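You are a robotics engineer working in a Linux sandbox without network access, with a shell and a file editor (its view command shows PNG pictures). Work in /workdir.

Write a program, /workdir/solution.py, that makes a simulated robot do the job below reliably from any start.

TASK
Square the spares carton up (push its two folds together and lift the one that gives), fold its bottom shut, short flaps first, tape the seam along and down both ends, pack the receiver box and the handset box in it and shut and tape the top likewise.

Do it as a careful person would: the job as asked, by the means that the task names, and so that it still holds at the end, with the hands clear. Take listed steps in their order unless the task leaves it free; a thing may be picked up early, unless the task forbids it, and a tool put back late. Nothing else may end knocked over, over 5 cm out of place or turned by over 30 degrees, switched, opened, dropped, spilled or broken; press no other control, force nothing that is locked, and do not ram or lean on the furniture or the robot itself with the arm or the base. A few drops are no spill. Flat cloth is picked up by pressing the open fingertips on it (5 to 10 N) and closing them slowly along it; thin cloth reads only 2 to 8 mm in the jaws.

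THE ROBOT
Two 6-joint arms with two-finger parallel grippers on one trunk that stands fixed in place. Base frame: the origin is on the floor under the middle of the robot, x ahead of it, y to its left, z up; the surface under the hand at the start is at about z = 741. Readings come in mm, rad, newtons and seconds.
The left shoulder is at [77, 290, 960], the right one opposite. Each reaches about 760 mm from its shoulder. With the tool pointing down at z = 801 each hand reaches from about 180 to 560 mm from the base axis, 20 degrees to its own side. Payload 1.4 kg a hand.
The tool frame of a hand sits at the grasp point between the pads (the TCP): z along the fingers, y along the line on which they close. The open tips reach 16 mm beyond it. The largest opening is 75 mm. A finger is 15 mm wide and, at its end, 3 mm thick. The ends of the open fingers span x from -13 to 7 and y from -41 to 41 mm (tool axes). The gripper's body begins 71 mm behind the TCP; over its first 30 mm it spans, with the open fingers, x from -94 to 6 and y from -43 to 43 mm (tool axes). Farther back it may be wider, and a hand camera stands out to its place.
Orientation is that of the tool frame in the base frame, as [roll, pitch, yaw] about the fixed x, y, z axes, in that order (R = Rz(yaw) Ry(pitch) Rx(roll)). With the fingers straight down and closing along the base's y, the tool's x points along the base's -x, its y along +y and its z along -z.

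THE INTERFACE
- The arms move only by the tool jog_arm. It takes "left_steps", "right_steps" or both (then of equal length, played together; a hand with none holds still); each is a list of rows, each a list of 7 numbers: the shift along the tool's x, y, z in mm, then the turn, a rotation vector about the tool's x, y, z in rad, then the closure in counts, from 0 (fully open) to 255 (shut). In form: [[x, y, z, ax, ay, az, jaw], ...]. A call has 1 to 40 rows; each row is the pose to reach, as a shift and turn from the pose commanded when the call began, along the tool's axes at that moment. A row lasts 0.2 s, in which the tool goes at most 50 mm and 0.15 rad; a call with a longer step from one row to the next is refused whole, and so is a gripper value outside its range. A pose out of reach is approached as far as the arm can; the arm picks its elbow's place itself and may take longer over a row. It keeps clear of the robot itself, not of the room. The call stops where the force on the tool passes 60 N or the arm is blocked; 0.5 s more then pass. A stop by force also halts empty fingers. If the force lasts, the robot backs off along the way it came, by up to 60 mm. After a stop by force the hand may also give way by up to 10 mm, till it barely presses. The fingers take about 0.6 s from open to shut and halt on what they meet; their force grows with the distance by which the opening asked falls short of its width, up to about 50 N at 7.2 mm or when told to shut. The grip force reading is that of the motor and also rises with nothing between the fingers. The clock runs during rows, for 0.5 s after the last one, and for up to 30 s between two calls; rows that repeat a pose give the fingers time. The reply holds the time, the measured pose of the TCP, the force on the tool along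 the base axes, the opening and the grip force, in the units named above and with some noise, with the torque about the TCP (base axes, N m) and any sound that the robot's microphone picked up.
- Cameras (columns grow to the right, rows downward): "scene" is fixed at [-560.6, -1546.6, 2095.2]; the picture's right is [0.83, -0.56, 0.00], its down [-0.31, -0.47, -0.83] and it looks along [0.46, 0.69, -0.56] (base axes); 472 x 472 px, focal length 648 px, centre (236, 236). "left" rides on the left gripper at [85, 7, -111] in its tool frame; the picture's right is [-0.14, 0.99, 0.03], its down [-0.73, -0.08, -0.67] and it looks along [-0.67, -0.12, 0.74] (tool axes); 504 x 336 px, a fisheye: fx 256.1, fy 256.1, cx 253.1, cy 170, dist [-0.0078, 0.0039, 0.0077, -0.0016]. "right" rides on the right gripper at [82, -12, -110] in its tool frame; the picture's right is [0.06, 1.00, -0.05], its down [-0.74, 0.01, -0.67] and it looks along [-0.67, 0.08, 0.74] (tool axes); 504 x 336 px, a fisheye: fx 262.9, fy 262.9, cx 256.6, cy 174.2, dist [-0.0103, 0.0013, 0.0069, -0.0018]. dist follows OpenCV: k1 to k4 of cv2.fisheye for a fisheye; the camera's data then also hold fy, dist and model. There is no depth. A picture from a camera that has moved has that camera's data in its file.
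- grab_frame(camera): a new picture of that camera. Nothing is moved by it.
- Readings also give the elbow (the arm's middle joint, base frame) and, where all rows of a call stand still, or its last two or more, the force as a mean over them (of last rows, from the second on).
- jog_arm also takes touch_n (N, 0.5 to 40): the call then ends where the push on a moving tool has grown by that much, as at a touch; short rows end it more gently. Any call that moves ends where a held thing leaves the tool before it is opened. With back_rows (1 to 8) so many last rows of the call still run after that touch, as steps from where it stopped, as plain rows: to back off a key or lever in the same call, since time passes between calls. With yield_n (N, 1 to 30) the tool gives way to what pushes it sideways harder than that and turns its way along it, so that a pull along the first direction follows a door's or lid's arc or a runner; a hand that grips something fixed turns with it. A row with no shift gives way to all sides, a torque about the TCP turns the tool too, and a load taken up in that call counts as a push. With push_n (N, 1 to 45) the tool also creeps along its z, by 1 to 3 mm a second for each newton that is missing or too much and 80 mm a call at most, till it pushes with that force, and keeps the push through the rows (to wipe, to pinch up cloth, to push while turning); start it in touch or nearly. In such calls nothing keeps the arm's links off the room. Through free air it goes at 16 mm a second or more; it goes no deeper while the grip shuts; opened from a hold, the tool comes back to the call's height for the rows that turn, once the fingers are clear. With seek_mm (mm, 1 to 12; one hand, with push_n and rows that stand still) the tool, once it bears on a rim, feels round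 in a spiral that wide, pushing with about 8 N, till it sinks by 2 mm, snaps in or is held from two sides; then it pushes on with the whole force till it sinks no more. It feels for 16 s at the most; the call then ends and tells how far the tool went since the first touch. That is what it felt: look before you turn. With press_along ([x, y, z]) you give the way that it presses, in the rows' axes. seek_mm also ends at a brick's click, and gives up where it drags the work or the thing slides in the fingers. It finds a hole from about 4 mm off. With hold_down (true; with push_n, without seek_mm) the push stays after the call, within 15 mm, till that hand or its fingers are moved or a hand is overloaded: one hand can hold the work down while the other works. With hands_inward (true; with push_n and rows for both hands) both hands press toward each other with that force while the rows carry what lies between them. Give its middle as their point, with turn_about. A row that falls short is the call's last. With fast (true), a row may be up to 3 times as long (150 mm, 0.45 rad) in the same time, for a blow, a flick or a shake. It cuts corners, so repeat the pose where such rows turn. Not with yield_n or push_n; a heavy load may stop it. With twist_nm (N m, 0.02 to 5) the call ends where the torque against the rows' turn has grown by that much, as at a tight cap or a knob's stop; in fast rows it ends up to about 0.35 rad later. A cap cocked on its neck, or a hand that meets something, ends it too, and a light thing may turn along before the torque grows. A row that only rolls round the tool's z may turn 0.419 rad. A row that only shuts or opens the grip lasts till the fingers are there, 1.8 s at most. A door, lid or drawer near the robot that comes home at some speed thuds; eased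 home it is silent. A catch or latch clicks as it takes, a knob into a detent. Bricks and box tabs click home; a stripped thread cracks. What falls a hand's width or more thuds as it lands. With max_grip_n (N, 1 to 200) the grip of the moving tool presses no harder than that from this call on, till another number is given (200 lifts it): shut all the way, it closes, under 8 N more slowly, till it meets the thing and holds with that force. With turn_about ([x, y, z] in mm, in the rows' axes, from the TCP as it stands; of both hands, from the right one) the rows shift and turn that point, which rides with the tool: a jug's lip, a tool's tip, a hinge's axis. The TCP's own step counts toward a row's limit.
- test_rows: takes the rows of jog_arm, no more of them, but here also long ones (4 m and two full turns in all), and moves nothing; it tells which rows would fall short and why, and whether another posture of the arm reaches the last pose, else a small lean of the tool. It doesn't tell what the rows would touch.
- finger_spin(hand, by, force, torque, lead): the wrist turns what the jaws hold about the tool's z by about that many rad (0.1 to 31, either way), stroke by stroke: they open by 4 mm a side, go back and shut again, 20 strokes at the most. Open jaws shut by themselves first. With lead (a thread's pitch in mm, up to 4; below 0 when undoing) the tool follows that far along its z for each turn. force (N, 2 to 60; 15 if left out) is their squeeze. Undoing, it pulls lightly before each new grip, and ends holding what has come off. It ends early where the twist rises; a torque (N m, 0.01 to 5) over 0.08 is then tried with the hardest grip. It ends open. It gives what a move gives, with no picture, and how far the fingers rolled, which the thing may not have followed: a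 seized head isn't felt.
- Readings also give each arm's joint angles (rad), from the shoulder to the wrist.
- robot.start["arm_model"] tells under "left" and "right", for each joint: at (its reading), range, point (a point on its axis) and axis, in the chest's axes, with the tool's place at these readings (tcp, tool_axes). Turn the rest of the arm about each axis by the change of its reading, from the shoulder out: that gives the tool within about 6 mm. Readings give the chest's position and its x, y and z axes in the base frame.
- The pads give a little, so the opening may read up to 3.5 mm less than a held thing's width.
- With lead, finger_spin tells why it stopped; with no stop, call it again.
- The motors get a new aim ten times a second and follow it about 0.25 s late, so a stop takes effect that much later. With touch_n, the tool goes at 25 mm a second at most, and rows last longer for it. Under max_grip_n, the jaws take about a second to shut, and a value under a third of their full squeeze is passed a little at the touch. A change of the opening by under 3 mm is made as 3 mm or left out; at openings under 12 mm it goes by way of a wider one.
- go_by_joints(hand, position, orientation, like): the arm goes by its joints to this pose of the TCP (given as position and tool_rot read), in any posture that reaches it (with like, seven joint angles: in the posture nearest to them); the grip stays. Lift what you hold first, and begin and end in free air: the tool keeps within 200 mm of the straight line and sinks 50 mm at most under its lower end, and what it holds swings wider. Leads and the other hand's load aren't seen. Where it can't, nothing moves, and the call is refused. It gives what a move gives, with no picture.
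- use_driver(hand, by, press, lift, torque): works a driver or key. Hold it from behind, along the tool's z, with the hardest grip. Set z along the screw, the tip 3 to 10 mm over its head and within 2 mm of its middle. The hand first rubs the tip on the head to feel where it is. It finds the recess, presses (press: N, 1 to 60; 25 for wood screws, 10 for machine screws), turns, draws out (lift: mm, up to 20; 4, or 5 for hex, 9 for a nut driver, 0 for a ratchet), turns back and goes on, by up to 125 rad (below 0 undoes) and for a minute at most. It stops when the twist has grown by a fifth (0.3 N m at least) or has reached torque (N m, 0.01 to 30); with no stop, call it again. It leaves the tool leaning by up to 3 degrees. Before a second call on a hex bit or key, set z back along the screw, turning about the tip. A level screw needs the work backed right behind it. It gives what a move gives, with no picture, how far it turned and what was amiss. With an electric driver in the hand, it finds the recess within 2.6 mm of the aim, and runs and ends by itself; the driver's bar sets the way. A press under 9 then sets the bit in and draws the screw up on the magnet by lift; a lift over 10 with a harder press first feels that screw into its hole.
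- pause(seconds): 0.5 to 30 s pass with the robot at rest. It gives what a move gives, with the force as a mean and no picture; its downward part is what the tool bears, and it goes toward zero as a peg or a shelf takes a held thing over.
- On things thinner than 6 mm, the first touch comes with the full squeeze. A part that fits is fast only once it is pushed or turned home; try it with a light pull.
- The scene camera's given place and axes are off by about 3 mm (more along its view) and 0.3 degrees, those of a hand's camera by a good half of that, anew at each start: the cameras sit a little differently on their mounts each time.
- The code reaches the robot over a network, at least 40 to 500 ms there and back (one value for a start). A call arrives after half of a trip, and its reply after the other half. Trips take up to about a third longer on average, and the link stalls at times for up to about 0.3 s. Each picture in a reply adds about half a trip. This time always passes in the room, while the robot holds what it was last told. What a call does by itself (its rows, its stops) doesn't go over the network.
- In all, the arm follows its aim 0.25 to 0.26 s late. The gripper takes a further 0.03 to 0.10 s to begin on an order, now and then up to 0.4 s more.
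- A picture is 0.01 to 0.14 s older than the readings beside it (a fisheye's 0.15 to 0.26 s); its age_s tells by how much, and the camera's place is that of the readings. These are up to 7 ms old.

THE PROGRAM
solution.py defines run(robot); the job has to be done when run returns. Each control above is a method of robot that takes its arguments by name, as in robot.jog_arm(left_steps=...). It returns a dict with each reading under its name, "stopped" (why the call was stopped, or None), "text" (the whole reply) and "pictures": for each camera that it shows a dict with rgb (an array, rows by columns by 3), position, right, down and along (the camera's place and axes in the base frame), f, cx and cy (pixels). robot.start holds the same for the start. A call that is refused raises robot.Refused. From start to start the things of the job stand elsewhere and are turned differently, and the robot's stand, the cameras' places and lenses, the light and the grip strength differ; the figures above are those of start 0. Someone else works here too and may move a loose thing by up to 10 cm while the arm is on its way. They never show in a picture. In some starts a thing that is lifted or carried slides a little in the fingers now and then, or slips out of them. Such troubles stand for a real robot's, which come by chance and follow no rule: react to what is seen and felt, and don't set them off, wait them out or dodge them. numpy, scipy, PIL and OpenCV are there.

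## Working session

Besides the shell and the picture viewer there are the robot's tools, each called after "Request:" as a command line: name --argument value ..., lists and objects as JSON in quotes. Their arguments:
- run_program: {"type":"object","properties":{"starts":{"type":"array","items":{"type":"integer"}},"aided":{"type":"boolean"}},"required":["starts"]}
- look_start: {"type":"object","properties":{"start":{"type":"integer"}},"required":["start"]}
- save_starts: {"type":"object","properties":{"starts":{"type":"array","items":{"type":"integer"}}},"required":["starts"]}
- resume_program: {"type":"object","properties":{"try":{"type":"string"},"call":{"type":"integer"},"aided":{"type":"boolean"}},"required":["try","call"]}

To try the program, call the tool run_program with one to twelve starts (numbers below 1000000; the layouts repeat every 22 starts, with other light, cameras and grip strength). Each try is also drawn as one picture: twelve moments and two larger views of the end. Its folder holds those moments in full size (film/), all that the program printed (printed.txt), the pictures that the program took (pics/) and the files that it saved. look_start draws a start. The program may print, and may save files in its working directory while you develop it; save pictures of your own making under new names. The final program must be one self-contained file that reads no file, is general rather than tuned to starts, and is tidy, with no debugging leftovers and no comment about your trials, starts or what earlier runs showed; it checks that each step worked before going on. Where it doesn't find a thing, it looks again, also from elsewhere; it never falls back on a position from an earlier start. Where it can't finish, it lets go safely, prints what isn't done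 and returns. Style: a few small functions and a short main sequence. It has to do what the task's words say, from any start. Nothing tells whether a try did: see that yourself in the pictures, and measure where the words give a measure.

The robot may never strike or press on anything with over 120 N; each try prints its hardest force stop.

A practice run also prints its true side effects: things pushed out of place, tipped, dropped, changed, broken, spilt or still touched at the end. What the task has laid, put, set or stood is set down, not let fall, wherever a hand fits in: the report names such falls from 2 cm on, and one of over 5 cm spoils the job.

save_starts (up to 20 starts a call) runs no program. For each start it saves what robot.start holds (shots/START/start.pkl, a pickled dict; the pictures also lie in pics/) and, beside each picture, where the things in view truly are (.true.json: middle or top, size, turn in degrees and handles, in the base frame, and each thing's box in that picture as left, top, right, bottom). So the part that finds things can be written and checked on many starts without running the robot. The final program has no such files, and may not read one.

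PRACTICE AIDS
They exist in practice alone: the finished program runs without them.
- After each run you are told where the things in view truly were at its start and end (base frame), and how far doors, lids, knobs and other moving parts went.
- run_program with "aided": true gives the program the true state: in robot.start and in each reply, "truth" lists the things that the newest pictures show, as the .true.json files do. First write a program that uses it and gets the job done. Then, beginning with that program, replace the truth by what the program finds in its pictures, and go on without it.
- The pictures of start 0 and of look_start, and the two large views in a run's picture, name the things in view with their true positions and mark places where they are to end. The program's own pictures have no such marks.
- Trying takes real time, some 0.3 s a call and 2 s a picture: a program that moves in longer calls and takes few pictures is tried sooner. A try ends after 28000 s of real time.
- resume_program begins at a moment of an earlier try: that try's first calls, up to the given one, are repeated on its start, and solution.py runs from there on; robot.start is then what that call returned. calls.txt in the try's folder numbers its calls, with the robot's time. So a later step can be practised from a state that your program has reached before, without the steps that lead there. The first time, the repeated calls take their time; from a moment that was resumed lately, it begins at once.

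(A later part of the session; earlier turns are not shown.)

```bash
cd /workdir && cat dev/job.py dev/handle.py
```

```text
WATCH = (10, 10, -35, 75, -55, -95), (25, 0, -30, 75, -65, -80)
FLAT_SPOT, WORK_SPOT, FOLDING_SPOT, TAPING_SPOT = (445, -50, -90), (460, -10, -90), (510, -150, -45), (465, -85, -36)
GUN_SPOT, HAND_ON_GUN = (475, -540, 48), pointing(180, -12)
BOTTOM_UP, UPRIGHT = 173, 104
TRIES = 5


def in_turn(steps):
    """The hands' paths through these steps, each of which gives an aim for each hand."""
    steps = list(steps)
    return {hand: [step[hand] for step in steps] for hand in steps[0]}


def tube(angle):
    """The carton lying on a long wall, with its end walls raised to this angle."""
    lean = 140 * np.array([np.cos(np.radians(angle)), 0, np.sin(np.radians(angle))])
    return [np.vstack([cuboid(206, 241, 6)[0] + share * lean - lean * X / 2 for share in (0, 1)])]


def on_flap(hinge, inward, angle, radius, gap):
    """A point over the outer face of a flap that is folded in by `angle`, and that face's normal."""
    M = turn(np.cross(Z, inward), angle)
    return hinge + M @ (radius * Z - (4 + gap) * inward), -M @ inward


def standing(top, short, near, far):
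    """The carton on end, with walls up to `top` and the short and the two long flaps folded in by these angles."""
    plates = cuboid(200, 140, 6) if top == UPRIGHT else []
    for inward, angle in ((X, short), (-X, short), (Y, near), (-Y, far)):
        hinge, across = (top - 5) * Z - inward * [99, 70, 0], np.cross(Z, inward) * [102, 71, 0]
        wall = [hinge - 4 * inward, hinge * (X + Y) - 4 * inward]
        for ends in (wall, [on_flap(hinge, inward, angle, radius, 0)[0] for radius in (0, 70)]):
            plates.append(np.vstack([ends + across, ends - across]))
    return plates


def see_carton(rig, *shape):
    """Locate the carton from above. Gives the sizes of `shape`."""
    for joints in WATCH:
        sizes = rig.carton.locate(look(rig, [joints]), (130, 130, 50), *shape)
        if sizes is not None:
            return sizes
    raise Trouble("the carton does not look as it should")


def see_flaps(rig, top, near=0, far=0, spread=10):
    return see_carton(rig, lambda *angles: standing(top, *angles), (25, near, far), (65, spread, spread))


def against(hand, place, poses):
    """Aims that keep the open fingers at this corner or side of the carton through these poses, if within reach."""
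    size = np.vstack([solid for solid in hand.rig.carton.solids if solid[:, 2].min() < 1]).max(0)
    corner = place[:2].all()
    pitches = (35, 20, 10) if size[2] > 60 else (0, 10, -10, 20, -20, 30, -30) if corner else (20, 10, 0)
    for pitch, roll in itertools.product(pitches, (0, 180)):
        way = []
        for x, y, yaw in poses:
            inward = heading(yaw + bearing(-place))
            point = [x, y, hand.rig.table + max(2, size[2] - 45)] + turn(Z, yaw) @ (size * place)
            way.append(tip_at(point + (28 if corner else -7) * inward, pointing(bearing(inward), pitch, roll), 75, 2 * inward))
        if all(hand.room(aim) > 6 and hand.sign * unit(aim.push)[1] < -0.45 for aim in way):
            before, after = (aim.shifted(-22 * unit(aim.push), push=0 * Z) for aim in (way[0], way[-1]))
            return [before.shifted(80 * Z), before, *way, after, after.shifted(80 * Z)]


def shove(rig, spot):
    """Slide the carton toward the spot between both hands, or else ahead of the one that reaches it."""
    carton = rig.carton
    start = carton.spot
    by = np.r_[spot[:2] - start[:2], wrap(spot[2] - start[2])]
    plans = [(rig.hands, [*by[:2], np.clip(by[2], -most, most)]) for most in (120, 80, 45, 30, 15)]
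    plans.append(([rig.right if by[1] > 0 else rig.left], by * (X + Y) / 2))
    for (hands, step), place, end in itertools.product(plans, (X + Y, X - Y, Y, X), (1, -1)):
        ways = {hand: against(hand, end * hand.sign * place, np.linspace(start, start + step, 6)) for hand in hands}
        if all(ways.values()):
            rig.swing({hand: ways[hand][0] for hand in hands})
            rig.move(ways, 70)
            return carton.put_at(start + step)
    raise Trouble("the carton is out of reach")


def slide(rig, spot):
    for _ in range(8):
        see_carton(rig)
        if rig.carton.is_at(spot):
            return
        shove(rig, spot)
    raise Trouble("the carton does not slide")


def push_folds(rig, start):
    """Push the folds together, lift the one that gives, and work the creases past square so that they stay."""
    left, right, carton = rig.left, rig.right, rig.carton
    u, origin = heading(carton.yaw), carton.at(-70 * heading(start)[0])

    def stop(along, push=0 * Z, up=0):
        return tip_at(origin + (along - 15) * u + up * Z, pointing(carton.yaw, 50, -90), 0, push)

    def fold(angle, out, up, push=0 * Z, finger=1):
        """The right hand astride the second fold: one finger behind it, the other (-1) over the top."""
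        corner = origin + 87 * u + turn(np.cross(u, Z), angle) @ (140 * u)
        return tip_at(corner + out * u + up * Z, pointing(carton.yaw + 180, 22, 90), 70, push, (0, -35 * finger, 16))

    def squeeze(angle, up, force):
        return {left: stop(-102, 0.9 * force * u - (2 + 0.7 * force) * Z), right: fold(angle, -3, up, -force * u)}

    def gives(height):
        up = height
        for out in (30, 15, -8):
            rig.move({right: fold(start, out, up)}, 40)
            up += 0.7 * (fold(start, out, height).tip - right.now().tip)[2]
        way = [squeeze(*step) for step in ((start, up, 0), (start, up, 7), (8, 4, 18), (16, 0, 18), (30, -6, 12),
                                           (50, -10, 7)) if step[0] >= start]
        for done, step in enumerate(way):
            rig.move(step, 40)
            if right.off() > 25:
                rig.move({right: [step[right].but(push=0 * Z) for step in way[done::-1]]}, 60)
                rig.move({**way[0], right: fold(start, 40, up + 6)})
                return False
        return True

    rig.swing({left: stop(-102, up=60), right: fold(start, 50, 60)})
    rig.move({left: stop(-102, -2 * Z), right: fold(start, 50, -2, -2 * Z)})
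    if not start:
        origin[2] = right.now().tip[2]
    check(start > 50 or any(map(gives, [-4] if start else [7, 5, 9])), "the fold does not give")
    rig.move(in_turn(squeeze(max(angle, start), -10, 3.5) for angle in (70, 90, 108)), 40)
    rig.move({right: fold(108, -65, 4, -2 * u - 10 * Z, -1)}, 40)
    rig.move({left: stop(-210, up=15), right: fold(125, -65, 4, -8 * Z, -1)}, 60)
    rig.move({right: fold(136, -65, 4, -8 * Z, -1)}, 40, rest=10)
    rig.move({right: [fold(angle, -65, 4, finger=-1) for angle in (120, 105, 90)]}, 50)
    rig.move({left: stop(-220, up=150), right: right.aim.shifted(40 * u + 60 * Z)})


def square_up(rig):
    def angle():
        seen, = see_carton(rig, tube, [55], [53])
        return seen * (seen > 5)

    if angle() < 25:
        slide(rig, FLAT_SPOT)
    push_folds(rig, angle())
    check(abs(angle() - 90) < 12, "the carton is not square")


def roll_over(rig, depth, height, pivot):
    """Pinch the end walls at `pivot` (ahead of the middle, above the table) and roll the carton over its far edge."""
    carton = rig.carton
    start, yaw = carton.at(0, depth / 2), carton.yaw
    carton.put_at(WORK_SPOT)
    end = carton.at(0, -height / 2)

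    def tips(share, force=0, gap=0, up=0):
        slid = min(1, share / 0.8)
        way = yaw + slid * wrap(carton.yaw - yaw)
        middle = start + slid * (end - start) + up * Z
        middle += turn(Z, way) @ turn(X, -90 * share) @ [0, pivot[0] - depth / 2, pivot[1]]
        return {hand: tip_at(middle - (104 + gap) * hand.sign * heading(way),
                             pointing(way + 90 - 80 * hand.sign, 78, -hand.sign * (55 + 90 * share)),
                             0, force * hand.sign * heading(way)) for hand in rig.hands}

    rig.swing(tips(0, gap=80, up=130))
    rig.move(tips(0, gap=30))
    rig.move(tips(0), 50)
    rig.move(in_turn(tips(share, 6, up=44 * share * (1 - share)) for share in np.linspace(0, 1, 10)), 60)
    rig.move(in_turn([tips(1), tips(1, gap=30)]), 50)
    rig.move(tips(1, gap=80, up=80))


def tumble(rig, depth, height, pivot):
    """Give the carton, which is so deep and so high, a quarter turn away from the robot."""
    def turned():
        return see_carton(rig, lambda share: cuboid(206, depth + share * (height - depth),
                                                    height + share * (depth - height)), [0.5], [0.5])[0] > 0.5

    if not turned():
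        roll_over(rig, depth, height, pivot)
        check(turned(), "the carton has not rolled over")


def fold_short_flaps(rig, top):
    """Fold both short flaps in, then work each one well past level, so that it stays down."""
    carton = rig.carton

    def press(hand, angle, pitch, force=0, radius=50, gap=0):
        inward = hand.sign * heading(carton.yaw)
        point, normal = on_flap(carton.at(z=top - 6) - 100 * inward, inward, angle, radius, gap)
        return tip_at(point, pointing(bearing(inward) + 2, pitch), 56, -force * normal)

    def both(*args, **kwargs):
        return {hand: press(hand, *args, **kwargs) for hand in rig.hands}

    def overfold(hand, other):
        rig.move({other: press(other, 100, 60, 5, 38)}, 60)
        rig.move({hand: [press(hand, 90, 10, 4), press(hand, 115, 0, 4), press(hand, 140, 0, 4)]}, 60)
        gave = hand.off() < 28
        rig.move({hand: hand.aim}, rest=48 * gave)
        rig.move({hand: [press(hand, 115, 0), press(hand, 95, 10), press(hand, 90, 38)]}, 60)
        rig.move({other: press(other, 90, 60, 0, 38)}, 60)
        return gave

    rig.swing(both(0, 74, radius=130, gap=65))
    rig.move(both(0, 74, radius=44, gap=55))
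    rig.move(in_turn(both(angle, pitch, force, 54) for angle, pitch, force in (
        (-25, 74, 0), (0, 74, 0), (8, 74, 3), (15, 74, 5), (30, 63, 7), (65, 38, 6), (90, 38, 5))), 50)
    to_do = list(itertools.permutations(rig.hands))
    for _ in range(3):
        to_do = [hands for hands in to_do if not overfold(*hands)]
    rig.move({hand: hand.aim.shifted(40 * Z) for hand in rig.hands})
    rig.move(both(0, 60, radius=130, gap=20))
    check(not to_do, "the short flaps stick")


def fold_long_flap(rig, top, side):
    """Pinch the near (0) or far (1) flap at its left end and roll it in. Leaves the carton at the taping spot."""
    left, carton = rig.left, rig.carton

    def pinch(angle, width=0, back=0, force=0):
        inward = heading(carton.yaw + 90 - 180 * side)
        M = turn(np.cross(Z, inward), angle)
        return Aim(carton.at(-91 - back, z=top - 4) - 72 * inward + M @ (54 * Z), M @ pointing(carton.yaw, 70),
                   width, -force * Z, 0 * Z)

    def gives(angle):
        rig.move({left: pinch(angle, force=10)}, 80)
        return left.off() < 19

    rig.swing({left: pinch(0, 36, 70).shifted(60 * Z)})
    rig.move({left: [pinch(0, 36, 55), pinch(0, 36)]})
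    grasp(rig, left, 200)
    check(1.5 < left.width() < 7, "the long flap is not in the fingers")
    carton.put_at(FOLDING_SPOT)
    rig.move({left: pinch(0)})
    folded = all(map(gives, (0, 26, 52, 78)))
    rig.move({left: left.aim}, rest=39 * folded)
    angle = 45 * folded
    rig.move({left: pinch(angle)})
    carton.put_at(TAPING_SPOT if folded else WORK_SPOT)
    rig.move({left: [pinch(angle), pinch(angle, 24)]}, rest=2)
    rig.move({left: [pinch(angle, 24, 55), pinch(angle, 24, 55).shifted(90 * Z)]})
    check(folded, "the long flap sticks")


def fold_three_flaps(rig, top):
    see_flaps(rig, top)
    fold_short_flaps(rig, top)
    check(see_flaps(rig, top)[0] > 20, "the short flaps do not stay down")
    fold_long_flap(rig, top, 0)


def fold_last_flap(rig, top):
    see_flaps(rig, top, 45)
    fold_long_flap(rig, top, 1)


def lay_tape(rig, top, seat):
    """Hold the long flaps down and roll one strip up the right end, along the seam and down the left end."""
    left, right, carton = rig.left, rig.right, rig.carton
    u, roller_from_grip = heading(carton.yaw), ROLLER - GUN_GRIP + 0.6 * seat

    def roller(along, up, lean, push=0 * Z):
        """The gun with its roller here and its nose down, leaning back by `lean` against the way it goes."""
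        R = turn(Z, carton.yaw) @ turn(Y, 90 + lean) @ turn(X, 90) @ HAND_ON_GUN
        return tip_at(carton.at(along, -4 * (along < -100), top + up), R, 0, push, roller_from_grip @ HAND_ON_GUN)

    def astride(up, width, push=0 * Z):
        return tip_at(carton.at(-60, z=top + up), pointing(carton.yaw, 30), width, push)

    def beside(up, push=0 * Z):
        return tip_at(carton.at(-8, 52, top + up), turn(u, -38) @ pointing(carton.yaw, 28), 0, push)

    def stroke(sound, *aims):
        rig.move({right: aims}, 45); tr(rig)
        check(sound in rig.heard and right.off() < 22, "the tape does not run as it should")
        rig.heard = ""

    rig.heard = ""
    rig.swing({left: astride(85, 72), right: roller(150, 40, 8)})
    rig.move({left: [astride(36, 66), astride(20, 44, -10 * Z), astride(0, 36, -18 * Z)]}, 40)
    check(left.now().tip[2] < left.aim.tip[2] + 10, "the long flaps do not shut")
    slip = seat_of_gun(rig) - seat
    check(np.linalg.norm(slip) < 3.2, "the tape gun has slipped in the fingers")
    roller_from_grip += 1.5 * slip * Z
    rig.move({right: [roller(135, -38, 8), roller(115, -38, 8)]}, 60)
    rig.move({left: astride(0, 36, 4 * u - 18 * Z), right: roller(115, -38, 8, -5 * u)}, 40)
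    stroke("rip", roller(115, -6, 8, -5 * u))
    rig.move({left: astride(0, 36, -18 * Z), right: roller(120, -6, 8)}, 40)
    rig.move({right: [roller(120, 28, 8), roller(88, 28, 8), roller(88, 12, 8), roller(88, 12, 8, -6 * Z)]}, 40); tr(rig)
    stroke("rip", roller(20, 12, 8, -6 * Z))
    rig.move({left: [astride(0, 36), astride(20, 36), beside(20), beside(0), beside(0, -20 * Z)]}, 60)
    stroke("rip", roller(-40, 12, -25, -6 * Z), roller(-92, 12, -55, -5 * Z))
    rig.move({right: [roller(-92, 18, -55), roller(-130, 18, -55), roller(-130, -10, -55), roller(-115, -10, -55)]}, 40)
    rig.move({left: beside(0, -4 * u - 20 * Z), right: roller(-115, -10, -55, 5 * u)}, 40)
    stroke("rip", roller(-115, -42, -55, 5 * u))
    stroke("snap", roller(-115, -42, -35, 5 * u))
    rig.move({left: beside(0, -20 * Z), right: roller(-120, -42, -35)}, 40)
    rig.move({left: [beside(0), beside(80)], right: [roller(-145, -42, -35)] * 2}, 60)
    rig.swing({left: posture(left, WATCH[0])})
    rig.move({right: [roller(-145, 60, -35), roller(150, 60, 8)]})


def seat_of_gun(rig):
    """How far, in its own axes, the hub of the held gun is from where the grip should put it."""
    aim, hub = rig.right.now(), HANDLE_AND_HUB[1] - GUN_GRIP
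    seat, clarity = fit([View(rig.right)], rig.colours.blue,
                        lambda *off: [aim.p + (hub + off) @ HAND_ON_GUN @ aim.R.T], (0, 0, 0), (25, 6, 15))
    check(clarity > 0.6 and (abs(seat) < (20, 5, 13)).all(), "the tape gun sits badly in the fingers")
    return seat


def warmth(rig, grid):
    return mosaic(list(map(View, rig.hands)), lambda view: rig.colours.of(view)[2], grid)


def is_taped(rig, top):
    """Whether the seam looks warmer than the card beside it, all along."""
    grid = np.array([[rig.carton.at(along, aside, top) for along in range(-84, 85, 12)] for aside in (0, -50, 50)])
    seam, near, far = warmth(rig, grid)
    return (seam - (near + far) / 2).min() > 0.12


def tape(rig, top):
    gun, right = rig.gun, rig.right
    move_gun(rig, GUN_SPOT)
    see_flaps(rig, top, 62, 62, 28)
    slide(rig, TAPING_SPOT)
    take(rig, right, gun, lambda: Aim(gun.at(*GUN_GRIP), turn(Z, gun.yaw) @ HAND_ON_GUN, 75, at=0 * Z))
    seat = seat_of_gun(rig)
    rig.move({right: [right.aim.shifted(70 * Z), right.aim.shifted([-60, 60, 190])]})
    see_carton(rig)
    check(rig.carton.is_at(TAPING_SPOT, 40, 12), "the carton has moved")
    lay_tape(rig, top, seat)
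    put(rig, right, right.taken_at)
    check(see_flaps(rig, top, 62, 62, 28)[2] > 70 and is_taped(rig, top), "the tape does not hold")


def spread_short_flaps(rig):
    """Bend the short flaps outward, so that a hand fits into the carton."""
    carton = rig.carton

    def tips(along, up, force=0):
        return {hand: tip_at(carton.at(-along * hand.sign, 0, UPRIGHT + up), pointing(carton.yaw + 90 - 90 * hand.sign, 40),
                             50, -force * (Z + hand.sign * heading(carton.yaw))) for hand in rig.hands}

    see_flaps(rig, UPRIGHT)
    rig.swing(tips(70, 110))
    rig.move(in_turn([tips(70, 45), tips(110, 38, 2), tips(140, 15, 3)]), 60, rest=5)
    rig.move(in_turn([tips(110, 50), tips(110, 110)]))
    check(see_flaps(rig, UPRIGHT)[0] < -15, "the short flaps do not stay spread")


def lay_in(rig, box, side):
    """Lay the box along the near (-1) or the far (1) wall, with the hand leaning away from that wall."""
    left, carton = rig.left, rig.carton

    def grip():
        return Aim(box.at(*box.grip), pointing(wrap(box.yaw, 180), 10), 75, at=0 * Z)

    def inside(up, aside, width=0):
        R = turn(heading(carton.yaw), 15 * side * aside) @ pointing(carton.yaw, 10)
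        return Aim(carton.at(10, 44 * side * aside, up), R, width, at=0 * Z)

    if left.room(grip()) < 8:
        park(rig, box, BESIDE_WORK)
    take(rig, left, box, grip)
    rig.move({left: left.aim.shifted(210 * Z)})
    see_carton(rig)
    way = (240, 0), (100, 0), (88, 1), (39, 1)
    rig.swing({left: inside(*way[0])})
    for done, step in enumerate(way[1:]):
        rig.move({left: inside(*step)}, 60)
        if left.off() > 19:
            rig.move({left: [inside(*step) for step in way[done::-1]]}, 60)
            raise Trouble(f"the {box.name} does not go in")
    left.weight, width = 0, left.width() + 8
    rig.move({left: inside(39, 1, width)}, rest=3)
    rig.move({left: [inside(*step, width) for step in way[-2::-1]]}, 60)


def boxes_inside(rig):
    """How many boxes the open carton holds, by the share of its floor that is not brown."""
    see_carton(rig)
    grid = np.array([[rig.carton.at(along, aside, 40) for along in range(-88, 89, 4)] for aside in range(-44, 57, 4)])
    return round(3 * (warmth(rig, grid) < 0.75).mean())


def pack(rig, box):
    before = rig.boxes.index(box)
    if boxes_inside(rig) <= before:
        lay_in(rig, box, 2 * before - 1)
        check(boxes_inside(rig) > before, f"the {box.name} is not in the carton")
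    rig.things.remove(box)


def attempt(rig, step, *details):
    """Do a step. After trouble, let go, look round and try it again."""
    for tried in range(TRIES):
        try:
            if tried:
                let_go(rig)
                look_round(rig)
            return step(rig, *details)
        except Trouble as trouble:
            print(f"Trouble: {trouble}.")
    raise Trouble("a step keeps failing")


def make_room(rig):
    attempt(rig, find_things)
    for box in sorted(rig.boxes, key=lambda box: -box.p[1]):
        attempt(rig, park, box, PARKING)
    attempt(rig, slide, FLAT_SPOT)
    attempt(rig, move_gun, GUN_SPOT)


def erect(rig):
    attempt(rig, square_up)
    attempt(rig, tumble, 241, 146, (-44, 80))


def seal(rig, top):
    for step in (fold_three_flaps, fold_last_flap, tape):
        attempt(rig, step, top)


def fill(rig):
    attempt(rig, slide, WORK_SPOT - 25 * X)
    attempt(rig, tumble, 146, 174, (-52, 140))
    attempt(rig, tumble, 174, 146, (-8, 88))
    attempt(rig, slide, WORK_SPOT)
    attempt(rig, spread_short_flaps)
    for box in rig.boxes:
        attempt(rig, pack, box)


def tidy_up(rig):
    attempt(rig, move_gun, rig.gun.home)


JOB = {"making room": make_room,
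       "squaring the carton up": erect,
       "shutting and taping the bottom": lambda rig: seal(rig, BOTTOM_UP),
       "packing the boxes": fill,
       "shutting and taping the top": lambda rig: seal(rig, UPRIGHT),
       "putting the tape gun back": tidy_up}


def run(robot):
    rig, to_do = Rig(robot), list(JOB)
    try:
        while to_do:
            JOB[to_do[0]](rig)
            to_do.pop(0)
        print("The carton is packed and taped.")
    except (Trouble, robot.Refused) as trouble:
        print(f"Giving up: {trouble}. Not done: {', '.join(to_do)}.")
        with contextlib.suppress(Trouble, robot.Refused):
            let_go(rig)


ASIDE = 15, -10, 5, 75, 0, 0
PARKING, BESIDE_WORK, BETWEEN_HANDS = (420, 350), (440, 230), (420, -20)
DRAG_TILT = 68


def grips(hand, thing, spots, most_tilt=20):
    """Aims for one and the same grip on the thing at two spots, with the hand as upright as can be."""
    def at(x, y, yaw, half, lean, along):
        p = [x, y, hand.rig.table] + turn(Z, yaw) @ (thing.grip + along * X)
        for tilt in sorted(range(-most_tilt, most_tilt + 1, 4), key=abs):
            aim = Aim(p, turn(heading(yaw), tilt) @ pointing(yaw, lean, half), 75, at=0 * Z)
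            if hand.room(aim.shifted(15 * Z)) > 5:
                return abs(tilt) + abs(lean) / 4, aim
        return np.inf, None

    ends, leans, alongs = (0, 180), range(-50, 51, 10), [0]
    if thing is hand.rig.gun:
        ends, leans = [0], (10, 20, 30, 40)
    elif most_tilt == DRAG_TILT:
        ends, alongs = [0], (-42, 42)
    options = [(*at(*spots[0], *way), *at(*(spots[1] + end * Z), *way))
               for end, *way in itertools.product(ends, (0, 180), leans, alongs)]
    return min(options, key=lambda option: sum(option[::2]))[1::2]


def looking_at(hand, grip):
    """An aim from which the camera sees the grip's place. The elbow stays bent, since a straight arm reads badly."""
    joints = hand.joints(hand.eased(grip.shifted(grip.R @ [40, 0, -120] + 25 * Z)))
    p, R = forward(hand.shoulder, joints + max(0, -40 - joints[2]) * np.array([0, -0.5, 1, -0.5, 0, 0]))
    return grip.but(p=p, R=R)


def grasp(rig, hand, force):
    rig.play({hand: [hand.aim.but(width=0)] * 6}, max_grip_n=force)


def take(rig, hand, thing, grip):
    """Look at the thing from close by, and grasp it by the aim that `grip` then gives."""
    rig.swing({hand: looking_at(hand, grip())}, rest=SETTLING)
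    check(thing.locate([View(hand)]) is not None, f"the {thing.name} is not where it was")
    aim = grip()
    rig.swing({hand: aim.back(90).shifted(25 * Z)})
    rig.move({hand: [aim.back(45), aim]}, rest=2)
    check(hand.off() < 15, f"the fingers do not get round the {thing.name}")
    grasp(rig, hand, thing.force)
    check(-10 < hand.width() - thing.across < 22, f"the {thing.name} is not in the fingers")
    hand.weight, hand.weight_at, hand.taken_at = thing.weight, (thing.at(z=25) - aim.p) @ aim.R, aim


def release(rig, hand, aim):
    hand.weight = 0
    rig.move({hand: aim}, rest=3)
    rig.move({hand: [aim.back(45), looking_at(hand, aim)]}, rest=SETTLING)


def put(rig, hand, aim):
    """Set what the hand holds down by this aim."""
    rig.swing({hand: aim.shifted(max(70, hand.aim.p[2] - aim.p[2] - 100) * Z, width=0)})
    rig.move({hand: [aim.shifted(30 * Z, width=0), aim.shifted(-2 * Z, width=0)]})
    release(rig, hand, aim)


def carry(rig, hand, thing, spot, drag=False):
    """Carry the thing to the spot, or drag it there with the hand aslant, which reaches farther."""
    def aims():
        pair = grips(hand, thing, (thing.spot, spot), DRAG_TILT if drag else 20)
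        check(all(pair), f"the {thing.name} is out of reach")
        aslant = max(pair, key=lambda aim: aim.R[2, 2])
        return [aim.shifted(4 * Z, R=aslant.R, width=min(75, thing.across + 32)) for aim in pair] if drag else pair

    if thing.is_at(spot, 20):
        return
    rig.swing({other: posture(other, ASIDE) for other in rig.hands if other is not hand})
    take(rig, hand, thing, lambda: aims()[0])
    if drag:
        rig.move({hand: aims()[1].but(width=0)}, 60)
        release(rig, hand, aims()[1])
    else:
        rig.move({hand: hand.aim.shifted(70 * Z)})
        put(rig, hand, aims()[1])
    thing.put_at(spot)
    check(thing.locate([View(hand)], (50, 50, 30)) is not None, f"the {thing.name} is not where it was put")


def within_reach(hand, thing, place):
    """The place, or one so much nearer to the shoulder that the hand can lift the thing from it."""
    inward = unit((hand.shoulder[0] - place) * (X + Y))
    spots = (place + mm * inward for mm in (0, *range(60, 300, 30)))
    return next((spot for spot in spots if all(grips(hand, thing, (spot, spot), 12))), place)


def move_gun(rig, spot):
    right, gun = rig.right, rig.gun
    carry(rig, right, gun, within_reach(right, gun, gun.spot), drag=True)
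    carry(rig, right, gun, within_reach(right, gun, spot))
    if not gun.is_at(spot, 35, 180):
        carry(rig, right, gun, (*spot[:2], gun.yaw), drag=True)


def free_spot(rig, box, near):
    """The spot nearest to this point where the box lies on the table, clear of its edges and the other things."""
    free = rig.top.copy()
    for other in set(rig.things) - {box}:
        free[other.covers(15)] = 0
    fits = cv2.filter2D(1 - free, -1, footprint(box.solids, 0, 10)) < 0.5
    check(fits.any(), "there is no room on the table")
    return min(BENCH[fits], key=lambda p: np.linalg.norm(p[:2] - near) + 10 * max(0, near[1] - 30 - p[1]))


def park(rig, box, near):
    """Put the box near this point on the left. The right hand passes it on if the left cannot grip it well."""
    def slant(hand, most_tilt):
        aim, _ = grips(hand, box, (box.spot, box.spot), most_tilt)
        return aim.R[2, 2] if aim else 0

    if not any(slant(hand, 20) for hand in rig.hands):
        hand = min(rig.hands, key=lambda hand: slant(hand, DRAG_TILT))
        carry(rig, hand, box, within_reach(hand, box, box.spot), drag=True)
    between = free_spot(rig, box, BETWEEN_HANDS)
    left_can, right_can = (all(grips(hand, box, (box.spot, between), 8)) for hand in rig.hands)
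    if right_can and not left_can:
        carry(rig, rig.right, box, between)
    carry(rig, rig.left, box, free_spot(rig, box, near))


def let_go(rig):
    """Take the hands off the work, and put back what they carry."""
    for hand in rig.hands:
        hand.weight *= hand.width() > 8
        aim = hand.now().but(push=0 * Z, width=0 if hand.weight else max(hand.width(), 20))
        rig.move({hand: aim}, rest=2)
        aim = aim.back(0 if hand.weight else 30)
        rig.move({hand: [aim, aim.shifted(max(0, rig.table + 270 - aim.tip[2]) * Z)]})
    for hand in rig.hands:
        if hand.weight:
            put(rig, hand, hand.taken_at)


def look_round(rig):
    """Find the tape gun and the boxes anew, wherever they have got to."""
    views = look(rig, SURVEY[::-1])
    for thing in rig.things[1:]:
        if not measure(rig, thing, views):
            thing.search(views)
            measure(rig, thing, views)
```

```bash
cd /workdir && cat dev/geo.py dev/motion.py dev/see.py
```

```text
import contextlib
import itertools

import cv2
import numpy as np
from scipy.optimize import differential_evolution
from scipy.sparse import coo_matrix
from scipy.sparse.csgraph import connected_components
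from scipy.spatial.transform import Rotation

X, Y, Z = np.eye(3)


def unit(v):
    return np.asarray(v, float) / np.linalg.norm(v, axis=-1, keepdims=True)


def heading(deg):
    return np.array([np.cos(np.radians(deg)), np.sin(np.radians(deg)), 0.0])


def bearing(v):
    return np.degrees(np.arctan2(v[1], v[0]))


def wrap(deg, period=360):
    return (deg + period / 2) % period - period / 2


def spin(vector):
    """Rotation matrix of a rotation vector (rad)."""
    angle = np.linalg.norm(vector)
    x, y, z = np.asarray(vector) / max(angle, 1e-12)
    k = np.array([[0, -z, y], [z, 0, -x], [-y, x, 0]])
    return np.eye(3) + np.sin(angle) * k + (1 - np.cos(angle)) * k @ k


def turn(axis, deg):
    return spin(np.radians(deg) * np.asarray(axis))


def rotvec(matrix):
    return Rotation.from_matrix(matrix).as_rotvec()


def tool_axes(fingers, closing):
    """Tool orientation with z along `fingers` and y as near to `closing` as can be."""
    z = unit(fingers)
    x = unit(np.cross(closing, z))
    return np.c_[x, np.cross(z, x), z]


def pointing(yaw, pitch=0, roll=0):
    """Fingers raised by `pitch` from straight down toward `yaw`, then rolled about themselves."""
    return turn(Z, yaw) @ turn(Y, -pitch) @ np.diag([-1.0, 1, -1]) @ turn(Z, roll)


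SHOULDER = {"left": (np.array([60.0, 300, 960]), np.eye(3)), "right": (np.array([60.0, -300, 960]), np.eye(3))}
UPPER_ARM, FOREARM, WRIST_LINK = np.array([0, 0, 264.0]), np.array([245.0, 0, 60]), 74.0
WRIST_IN_TOOL = np.array([-44.0, 0, -166.3])
TOOL_ON_FLANGE = np.array([[0, 0, 1.0], [0, 1, 0], [-1, 0, 0]])
JOINT_LIMITS = np.array([[-140, 140], [-88, 118], [-70, 85], [-88, 88], [-88, 88], [-118, 118]])
JOINT_AXES = (Z, Y, Y, Y, Z, X)
JOINT_STIFFNESS = np.array([80e3, 80e3, 80e3, 10e3, 10e3, 10e3])
JOINT_LAG = np.array([0.22, 0.55, 0.5, 0.45, 0.4, 0.3])
JOINT_PLAY = np.array([0.19, 0.03, 0.01, 0.01, 0.04, 0.02])
JOINT_BENDING = 0.07
ROW_LIMITS = 48, 0.14
HAND_BULGES, TRUNK_EDGE = np.array([[85, 0, -111], [-110, 0, -150]]), np.array([170, np.inf, 925])
JOINT_SAG, HAND_MIDDLE = np.array([0, 1.5, 0.42, 0.45, 1.0, 0.35]), np.array([-30.0, 0, -100])


def links(shoulder, joints):
    """Origins and orientations of the six links at these joint angles (deg)."""
    offsets = (0 * X, 20 * X, UPPER_ARM, FOREARM, WRIST_LINK * X, 0 * X)
    (p, R), out = shoulder, []
    for offset, axis, angle in zip(offsets, JOINT_AXES, joints):
        p, R = p + R @ offset, R @ turn(axis, angle)
        out.append((p, R))
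    return out


def forward(shoulder, joints):
    p, R = links(shoulder, joints)[-1]
    R = R @ TOOL_ON_FLANGE
    return p - R @ WRIST_IN_TOOL, R


def inverse(shoulder, p, R):
    """Joint angles (deg) for a tool pose, and by how much (mm) it is out of reach."""
    wrist = (p + R @ WRIST_IN_TOOL - shoulder[0]) @ shoulder[1]
    swing = bearing(wrist)
    M = turn(Z, -swing) @ shoulder[1].T @ R @ TOOL_ON_FLANGE.T
    pitch = np.arctan2(-M[2, 0], M[0, 0])
    yaw, roll = np.arcsin(np.clip(M[1, 0], -1, 1)), np.arctan2(-M[1, 2], M[1, 1])
    out = np.hypot(*wrist[:2]) - 20 - WRIST_LINK * np.cos(pitch)
    up = wrist[2] + WRIST_LINK * np.sin(pitch)
    a, b, c = UPPER_ARM[2], np.linalg.norm(FOREARM), np.hypot(out, up)
    bend = np.arccos(np.clip((c * c - a * a - b * b) / (2 * a * b), -1, 1))
    lift = np.arctan2(out, up) - np.arctan2(b * np.sin(bend), a + b * np.cos(bend))
    elbow = bend - np.arctan2(FOREARM[0], FOREARM[2])
    return np.r_[swing, np.degrees([lift, elbow, pitch - lift - elbow, yaw, roll])], max(0, c - a - b)


class Trouble(Exception):
    """A step did not work."""


def check(holds, trouble):
    if not holds:
        raise Trouble(trouble)


class Aim:
    """Where a hand is to be, how wide its jaws are, and with what force it pushes at a point of the tool."""

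    def __init__(self, p, R, width, push=(0, 0, 0), at=(0, 0, 16)):
        self.p, self.R, self.width = np.array(p, float), R, width
        self.push, self.at = np.array(push, float), np.array(at, float)

    def but(self, **changes):
        return Aim(**{**vars(self), **changes})

    def shifted(self, by, **changes):
        return self.but(p=self.p + by, **changes)

    def back(self, mm, **changes):
        return self.shifted(-mm * self.R[:, 2], **changes)

    def toward(self, other, share):
        R = self.R @ spin(share * rotvec(self.R.T @ other.R))
        tip = self.p + self.R @ other.at
        return tip_at(tip + share * (other.tip - tip), R, self.width + share * (other.width - self.width),
                      self.push + share * (other.push - self.push), other.at)

    @property
    def tip(self):
        return self.p + self.R @ self.at


def tip_at(point, R, width=0, push=(0, 0, 0), at=(0, 0, 16)):
    return Aim(point - R @ at, R, width, push, at)


def give(shoulder, joints, point, force):
    """How far (deg) the soft joints must be led ahead for the arm to exert this force at this point."""
    frames = links(shoulder, joints)
    axes = np.array([R @ axis for (_, R), axis in zip(frames, JOINT_AXES)])
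    moments = np.cross(point - np.array([p for p, _ in frames]), force)
    return np.degrees((axes * moments).sum(1) / JOINT_STIFFNESS)


class Hand:
    """One arm. Aims are true poses: the errors of the joints' readings are allowed for here."""

    def __init__(self, rig, side):
        self.rig, self.side, self.sign = rig, side, 1 if side == "left" else -1
        self.shoulder = SHOULDER[side]
        self.zero, self.mount, self.trend = np.zeros(6), np.zeros(6), np.zeros(6)
        self.weight, self.weight_at, self.taken_at = 0.0, np.zeros(3), None
        self.commanded = self.reading()
        self.aim = Aim(*self.commanded, self.width())

    def reading(self):
        state = self.rig.state
        R = Rotation.from_euler("xyz", state[self.side + "_tool_rot"]).as_matrix()
        return np.array(state[self.side + "_position"]), R

    def width(self):
        return self.rig.state[self.side + "_grip_width"]

    def joints(self, aim):
        return inverse(self.shoulder, aim.p, aim.R)[0]

    def room(self, aim):
        """The least room that the joints have to their limits (deg), or the hand to the trunk (mm), at this aim."""
        joints, beyond = inverse(self.shoulder, aim.p, aim.R)
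        clear = (aim.p + HAND_BULGES @ aim.R.T - TRUNK_EDGE).max(1).min()
        return min(((joints - self.zero - JOINT_LIMITS.T) * [[1], [-1]]).min() - beyond, clear)

    def load(self, joints, aim):
        return (give(self.shoulder, joints, aim.tip, aim.push)
                + give(self.shoulder, joints, aim.p + aim.R @ self.weight_at, self.weight * Z))

    def slack(self, joints, aim):
        """By how much (deg) bending and play keep the joints behind their motors."""
        sag = JOINT_SAG * give(self.shoulder, joints, aim.p + aim.R @ HAND_MIDDLE, Z)
        return sag + JOINT_BENDING * self.load(joints, aim) + JOINT_PLAY * self.trend

    def true_joints(self, p, R):
        """The joint angles that go with a reading of the tool's pose."""
        joints = inverse(SHOULDER[self.side], p, R)[0] + self.zero
        return joints - self.slack(joints, self.aim.but(p=p, R=R))

    def joints_now(self):
        return self.true_joints(*self.reading())

    def now(self):
        p, R = forward(self.shoulder, self.joints_now())
        return self.aim.but(p=p, R=R)

    def off(self):
        return np.linalg.norm(self.now().tip - self.aim.tip)

    def eased(self, aim, room=4):
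        """The aim, leant about its tip by as little as gives the joints this much room."""
        for _ in range(30):
            if self.room(aim) >= room:
                break
            leans = [turn(unit(np.subtract(axis, 1)), 2) @ aim.R for axis in np.ndindex(3, 3, 3) if axis != (1, 1, 1)]
            aim = max((aim.but(p=aim.tip - R @ aim.at, R=R) for R in leans), key=self.room)
        return aim

    def command(self, aim):
        if self.room(aim) < 0:
            raise Trouble(f"the {self.side} hand cannot reach {aim.tip.round()} {self.joints(aim).round()}")
        joints = self.joints(aim)
        load = self.load(joints, aim)
        joints = joints - self.zero + self.slack(joints, aim) + load + self.trend * (JOINT_LAG + 0.05 * abs(load))
        return forward(SHOULDER[self.side], np.clip(joints, JOINT_LIMITS[:, 0] + 1, JOINT_LIMITS[:, 1] - 1))

    def rows(self, aims):
        """The rows of one call that lead the hand through these aims."""
        (p0, R0), rows = self.commanded, []
        for aim in aims:
            self.trend = (self.trend + (5 * (self.joints(aim) - self.joints(self.aim))).clip(-1, 1)).clip(-1, 1)
            (p, R), (to_p, to_R), self.aim = self.commanded, self.command(aim), aim
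            step = np.array([to_p - p, rotvec(R.T @ to_R)])
            step /= max(1, *np.linalg.norm(step, axis=1) / ROW_LIMITS)
            p, R = self.commanded = p + step[0], R @ spin(step[1])
            jaw = int(np.clip(round(255 * (1 - aim.width / 75)), 0, 255))
            rows.append([*(R0.T @ (p - p0)).tolist(), *rotvec(R0.T @ R).tolist(), jaw])
        return rows

    def anchor(self):
        """Command the pose that the hand has, so that the rows have a known origin."""
        self.aim = self.now().but(push=0 * Z)
        p, R = self.commanded = self.reading()
        self.rig.state = self.rig.robot.go_by_joints(
            hand=self.side, position=p.tolist(), orientation=Rotation.from_matrix(R).as_euler("xyz").tolist())


class Rig:
    """Both arms, and what is known of the bench."""

    def __init__(self, robot):
        self.robot, self.state, self.heard, self.things = robot, robot.start, "", []
        self.hands = self.left, self.right = Hand(self, "left"), Hand(self, "right")

    def play(self, tracks, **options):
        """Send one row for each aim of the tracks, which are of equal length."""
        for first in range(0, len(next(iter(tracks.values()))), 40):
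            rows = {hand.side + "_steps": hand.rows(aims[first:first + 40]) for hand, aims in tracks.items()}
            self.state = self.robot.jog_arm(**rows, **options)
            self.heard += self.state["text"].partition("heard:")[2].partition("\n")[0]
            if self.state["stopped"] or "short" in self.state["text"]:
                for hand in tracks:
                    hand.anchor()
                raise Trouble("a move was stopped")

    def move(self, paths, speed=100, rest=0):
        """Lead each hand through its aims (lists of equal length) in straight lines, at `speed` mm/s."""
        paths = {hand: [hand.aim, *map(hand.eased, np.ravel(way))] for hand, way in paths.items()}
        tracks = {hand: [] for hand in paths}
        for leg in range(1, len(next(iter(paths.values())))):
            count = 1
            for hand, way in paths.items():
                (p0, R0), (p1, R1) = hand.command(way[leg - 1]), hand.command(way[leg])
                length = max(np.linalg.norm(p1 - p0), 280 * np.linalg.norm(rotvec(R0.T @ R1)))
                count = max(count, int(np.ceil(length / min(0.2 * speed, 32))))
            for hand, way in paths.items():
                tracks[hand] += [hand.eased(way[leg - 1].toward(way[leg], (i + 1) / count), 0) for i in range(count)]
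        self.play({hand: track + track[-1:] * rest for hand, track in tracks.items()})

    def swing(self, aims, speed=160, rest=0):
        """Go to these aims through free air by turning each joint evenly."""
        paths = {hand: [] for hand in aims}
        for hand, aim in aims.items():
            start, end = hand.joints(hand.aim), hand.joints(hand.eased(aim))
            for share in (0.25, 0.5, 0.75):
                p, R = forward(hand.shoulder, start + share * (end - start))
                paths[hand].append(hand.aim.toward(aim, share).but(p=p, R=R))
            paths[hand].append(aim)
        self.move(paths, speed, rest)


class View:
    """A picture of a hand's camera, and where it was taken from."""

    def __init__(self, hand):
        picture = hand.rig.robot.grab_frame(camera=hand.side)["pictures"][hand.side]
        p, R = hand.reading()
        self.side, self.joints, self.rgb = hand.side, hand.joints_now() - hand.zero, picture["rgb"]
        self.place = R.T @ (picture["position"] - p)
        self.axes = R.T @ np.c_[picture["right"], picture["down"], picture["along"]]
        self.focal, self.centre = np.array([picture["f"], picture["fy"]]), np.array([picture["cx"], picture["cy"]]) - 0.5
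        self.lens = np.r_[picture["dist"][::-1], 1]
        self.grid = np.dstack(np.indices(self.rgb.shape[:2])[::-1])
        self.correct(hand)

    def correct(self, hand):
        p, R = forward(hand.shoulder, self.joints + hand.zero)
        self.p, self.R = p + R @ (self.place + hand.mount[:3]), R @ spin(np.radians(hand.mount[3:])) @ self.axes

    def pixels(self, points):
        d = (points - self.p) @ self.R
        across = np.linalg.norm(d[..., :2], axis=-1, keepdims=True) + 1e-9
        angle = np.arctan2(across, d[..., 2:])
        return self.centre + self.focal * d[..., :2] / across * angle * np.polyval(self.lens, np.minimum(angle, 1.4) ** 2)

    def rays(self, pixels):
        """Directions of these pixels in the camera's axes."""
        d = (pixels - self.centre) / self.focal
        angle = radius = np.linalg.norm(d, axis=-1, keepdims=True) + 1e-9
        for _ in range(4):
            angle = radius / np.polyval(self.lens, angle ** 2)
        return np.concatenate([d / radius * np.sin(angle), np.cos(angle)], -1)

    def sample(self, image, points):
        """The values of an image of this view at a grid of points; 0 outside of it."""
        return cv2.remap(image.astype(np.float32), self.pixels(points).astype(np.float32), None, cv2.INTER_LINEAR)

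    def on_fingers(self, pixels):
        """Which of these pixels show the camera's own shut hand."""
        rays = self.rays(pixels) @ self.axes.T
        _, y, z = np.moveaxis(self.place + rays * (15 - self.place[0]) / np.minimum(rays[..., :1], -1e-3), -1, 0)
        return (z < 10) & (abs(y) < np.where(z < -58, 54, 10 - 0.35 * z))


def refine(misfit, start, spread, scales):
    """Robust least squares: small values, of about `spread`, that make the misfits small on ever finer scales."""
    x, firmness = np.array(start, float), np.asarray(spread, float) ** -2
    for scale in scales:
        r = misfit(x)
        J = np.transpose([(misfit(x + 1e-3 * e) - r) / 1e-3 for e in np.eye(len(x))])
        w = (scale + r * r / scale) ** -2
        x = x - np.linalg.solve(J.T * w @ J + np.diag(firmness), J.T @ (w * r) + firmness * x)
    return x


def features(view):
    grey = cv2.createCLAHE(2, (4, 4)).apply(cv2.cvtColor(view.rgb, cv2.COLOR_RGB2GRAY))
    points, looks = cv2.SIFT_create(1500, contrastThreshold=0.02).detectAndCompute(grey, None)
    if not points:
        return np.zeros((0, 3)), np.zeros((0, 128))
    pixels = np.array([point.pt for point in points]) - 0.25
    free = ~view.on_fingers(pixels)
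    return view.rays(pixels)[free], np.sqrt(looks / looks.sum(1, keepdims=True))[free]


def shared_features(views):
    """All features (view number and ray), and the pairs of them that look alike."""
    rays, looks = zip(*map(features, views))
    first, pairs = np.cumsum([0, *map(len, rays)]), []
    for i, j in itertools.combinations(range(len(views)), 2):
        if min(len(rays[i]), len(rays[j])) > 2:
            unlike = 1 - looks[i] @ looks[j].T
            best, two = unlike.argmin(1), np.partition(unlike, 1, axis=1)
            clear = (two[:, 0] < 0.64 * two[:, 1]) & (unlike.argmin(0)[best] == np.arange(len(best)))
            pairs.append([first[i] + np.flatnonzero(clear), first[j] + best[clear]])
    return np.repeat(np.arange(len(views)), np.diff(first)), np.vstack(rays), np.hstack(pairs)


def crossings(starts, rays, spot):
    """For each ray, the point where all rays to its spot meet best."""
    across = np.eye(3) - rays[:, :, None] * rays[:, None]
    A, b = np.zeros((spot.max() + 1, 3, 3)) + 1e-9 * np.eye(3), np.zeros((spot.max() + 1, 3, 1))
    np.add.at(A, spot, across)
    np.add.at(b, spot, across @ starts[..., None])
    return np.linalg.solve(A, b)[spot, :, 0]


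def calibrate(rig, views):
    """Find the joints' zeros and the seats of shoulders and cameras with which the rays to shared spots meet."""
    seen_in, rays, pairs = shared_features(views)
    focal, spread = views[0].focal[0], np.repeat([3, 3, 2, 0.2, 3, 3, 2, 0.2, 3, 0.3], 3)[:-1]

    def cameras(x, which, shift=0):
        for hand, (zero, mount) in zip(rig.hands, x[:24].reshape(2, 2, 6)):
            hand.zero, hand.mount = zero, mount
            hand.shoulder = SHOULDER[hand.side][0] + hand.sign * x[24:27] + shift, turn([*x[27:], 0], hand.sign)
        for view in views:
            view.correct(getattr(rig, view.side))
        return np.array([view.p for view in views])[seen_in[which]], np.array([view.R for view in views])[seen_in[which]]

    def pair_misfit(x):
        (p, q), R = cameras(x, pairs)
        a, b = np.einsum("knab,knb->kna", R, rays[pairs])
        a_side, b_side = np.cross(q - p, a), np.cross(q - p, b)
        return focal * (a_side * b).sum(1) / np.sqrt((a_side ** 2 + b_side ** 2).sum(1))

    def spot_misfit(x):
        p, R = cameras(x, used)
        to_spot = unit(crossings(p, np.einsum("nab,nb->na", R, rays[used]), spot[used]) - p)
        return focal * (np.einsum("nab,na->nb", R, to_spot) - rays[used]).ravel()

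    x = refine(pair_misfit, 0 * spread, np.r_[spread[:24], spread[24:] / 100], np.repeat([20, 8, 3, 1.5], 3))
    pairs = pairs[:, abs(pair_misfit(x)) < 1.5]
    spot = connected_components(coo_matrix((pairs[0] >= 0, tuple(pairs)), (len(rays),) * 2), directed=False)[1]
    used = np.bincount(spot)[spot] > 2
    check(used.sum() > 200, "the hands' pictures do not agree")
    x = refine(spot_misfit, x, spread / 3, [3, 2, 1, 1, 0.5, 0.5, 0.5])
    cameras(x, used)
    # A shift of both arms alike does not show in the pictures: choose it so that readings hold near the work.
    work = [(hand, np.array([430, 100 * hand.sign, 780])) for hand in rig.hands]
    cameras(x, used, np.mean([p - forward(hand.shoulder, hand.true_joints(p, pointing(0)))[0] for hand, p in work], 0))


SETTLING = 5
SURVEY = [(15, 0, 10, 75, 0, 0), (-15, 30, -50, 75, -35, 10), (-5, 30, -30, 75, -60, -75), (-40, -35, 25, 45, 10, -50),
          (-50, -15, 25, 75, 50, 35), (-50, -30, 15, 75, 30, 100), (-25, 15, -40, 75, -10, 100),
          (-20, 40, -50, 75, 15, 60), (40, -35, 15, 45, -40, 100), (35, -30, 60, 0, -70, 75), (35, 15, 55, -60, -45, 80),
          (-5, 22, 45, -57, -70, -90), (35, -15, 40, 65, -65, 5), (50, 0, 10, 75, 0, 0), (20, 15, -10, 75, 0, 0),
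          (-25, 15, -10, 75, 0, 0)]


def posture(hand, joints):
    """The aim that these joint angles give the left hand, or its mirror image for the right."""
    return Aim(*forward(hand.shoulder, np.multiply(joints, [hand.sign, 1, 1, 1, hand.sign, hand.sign])), 0)


def look(rig, postures):
    """The pictures that the empty hands take in these postures."""
    hands, views = [hand for hand in rig.hands if not hand.weight], []
    for joints in postures:
        rig.swing({hand: posture(hand, joints) for hand in hands}, rest=SETTLING)
        views += [View(hand) for hand in hands]
    return views


def survey(rig):
    """Look at the bench from many sides with both hands, and calibrate the arms by these pictures."""
    for hand in rig.hands:
        hand.anchor()
    views = look(rig, SURVEY)
    calibrate(rig, views)
    for hand in rig.hands:
        hand.aim = hand.now()
    return views
```

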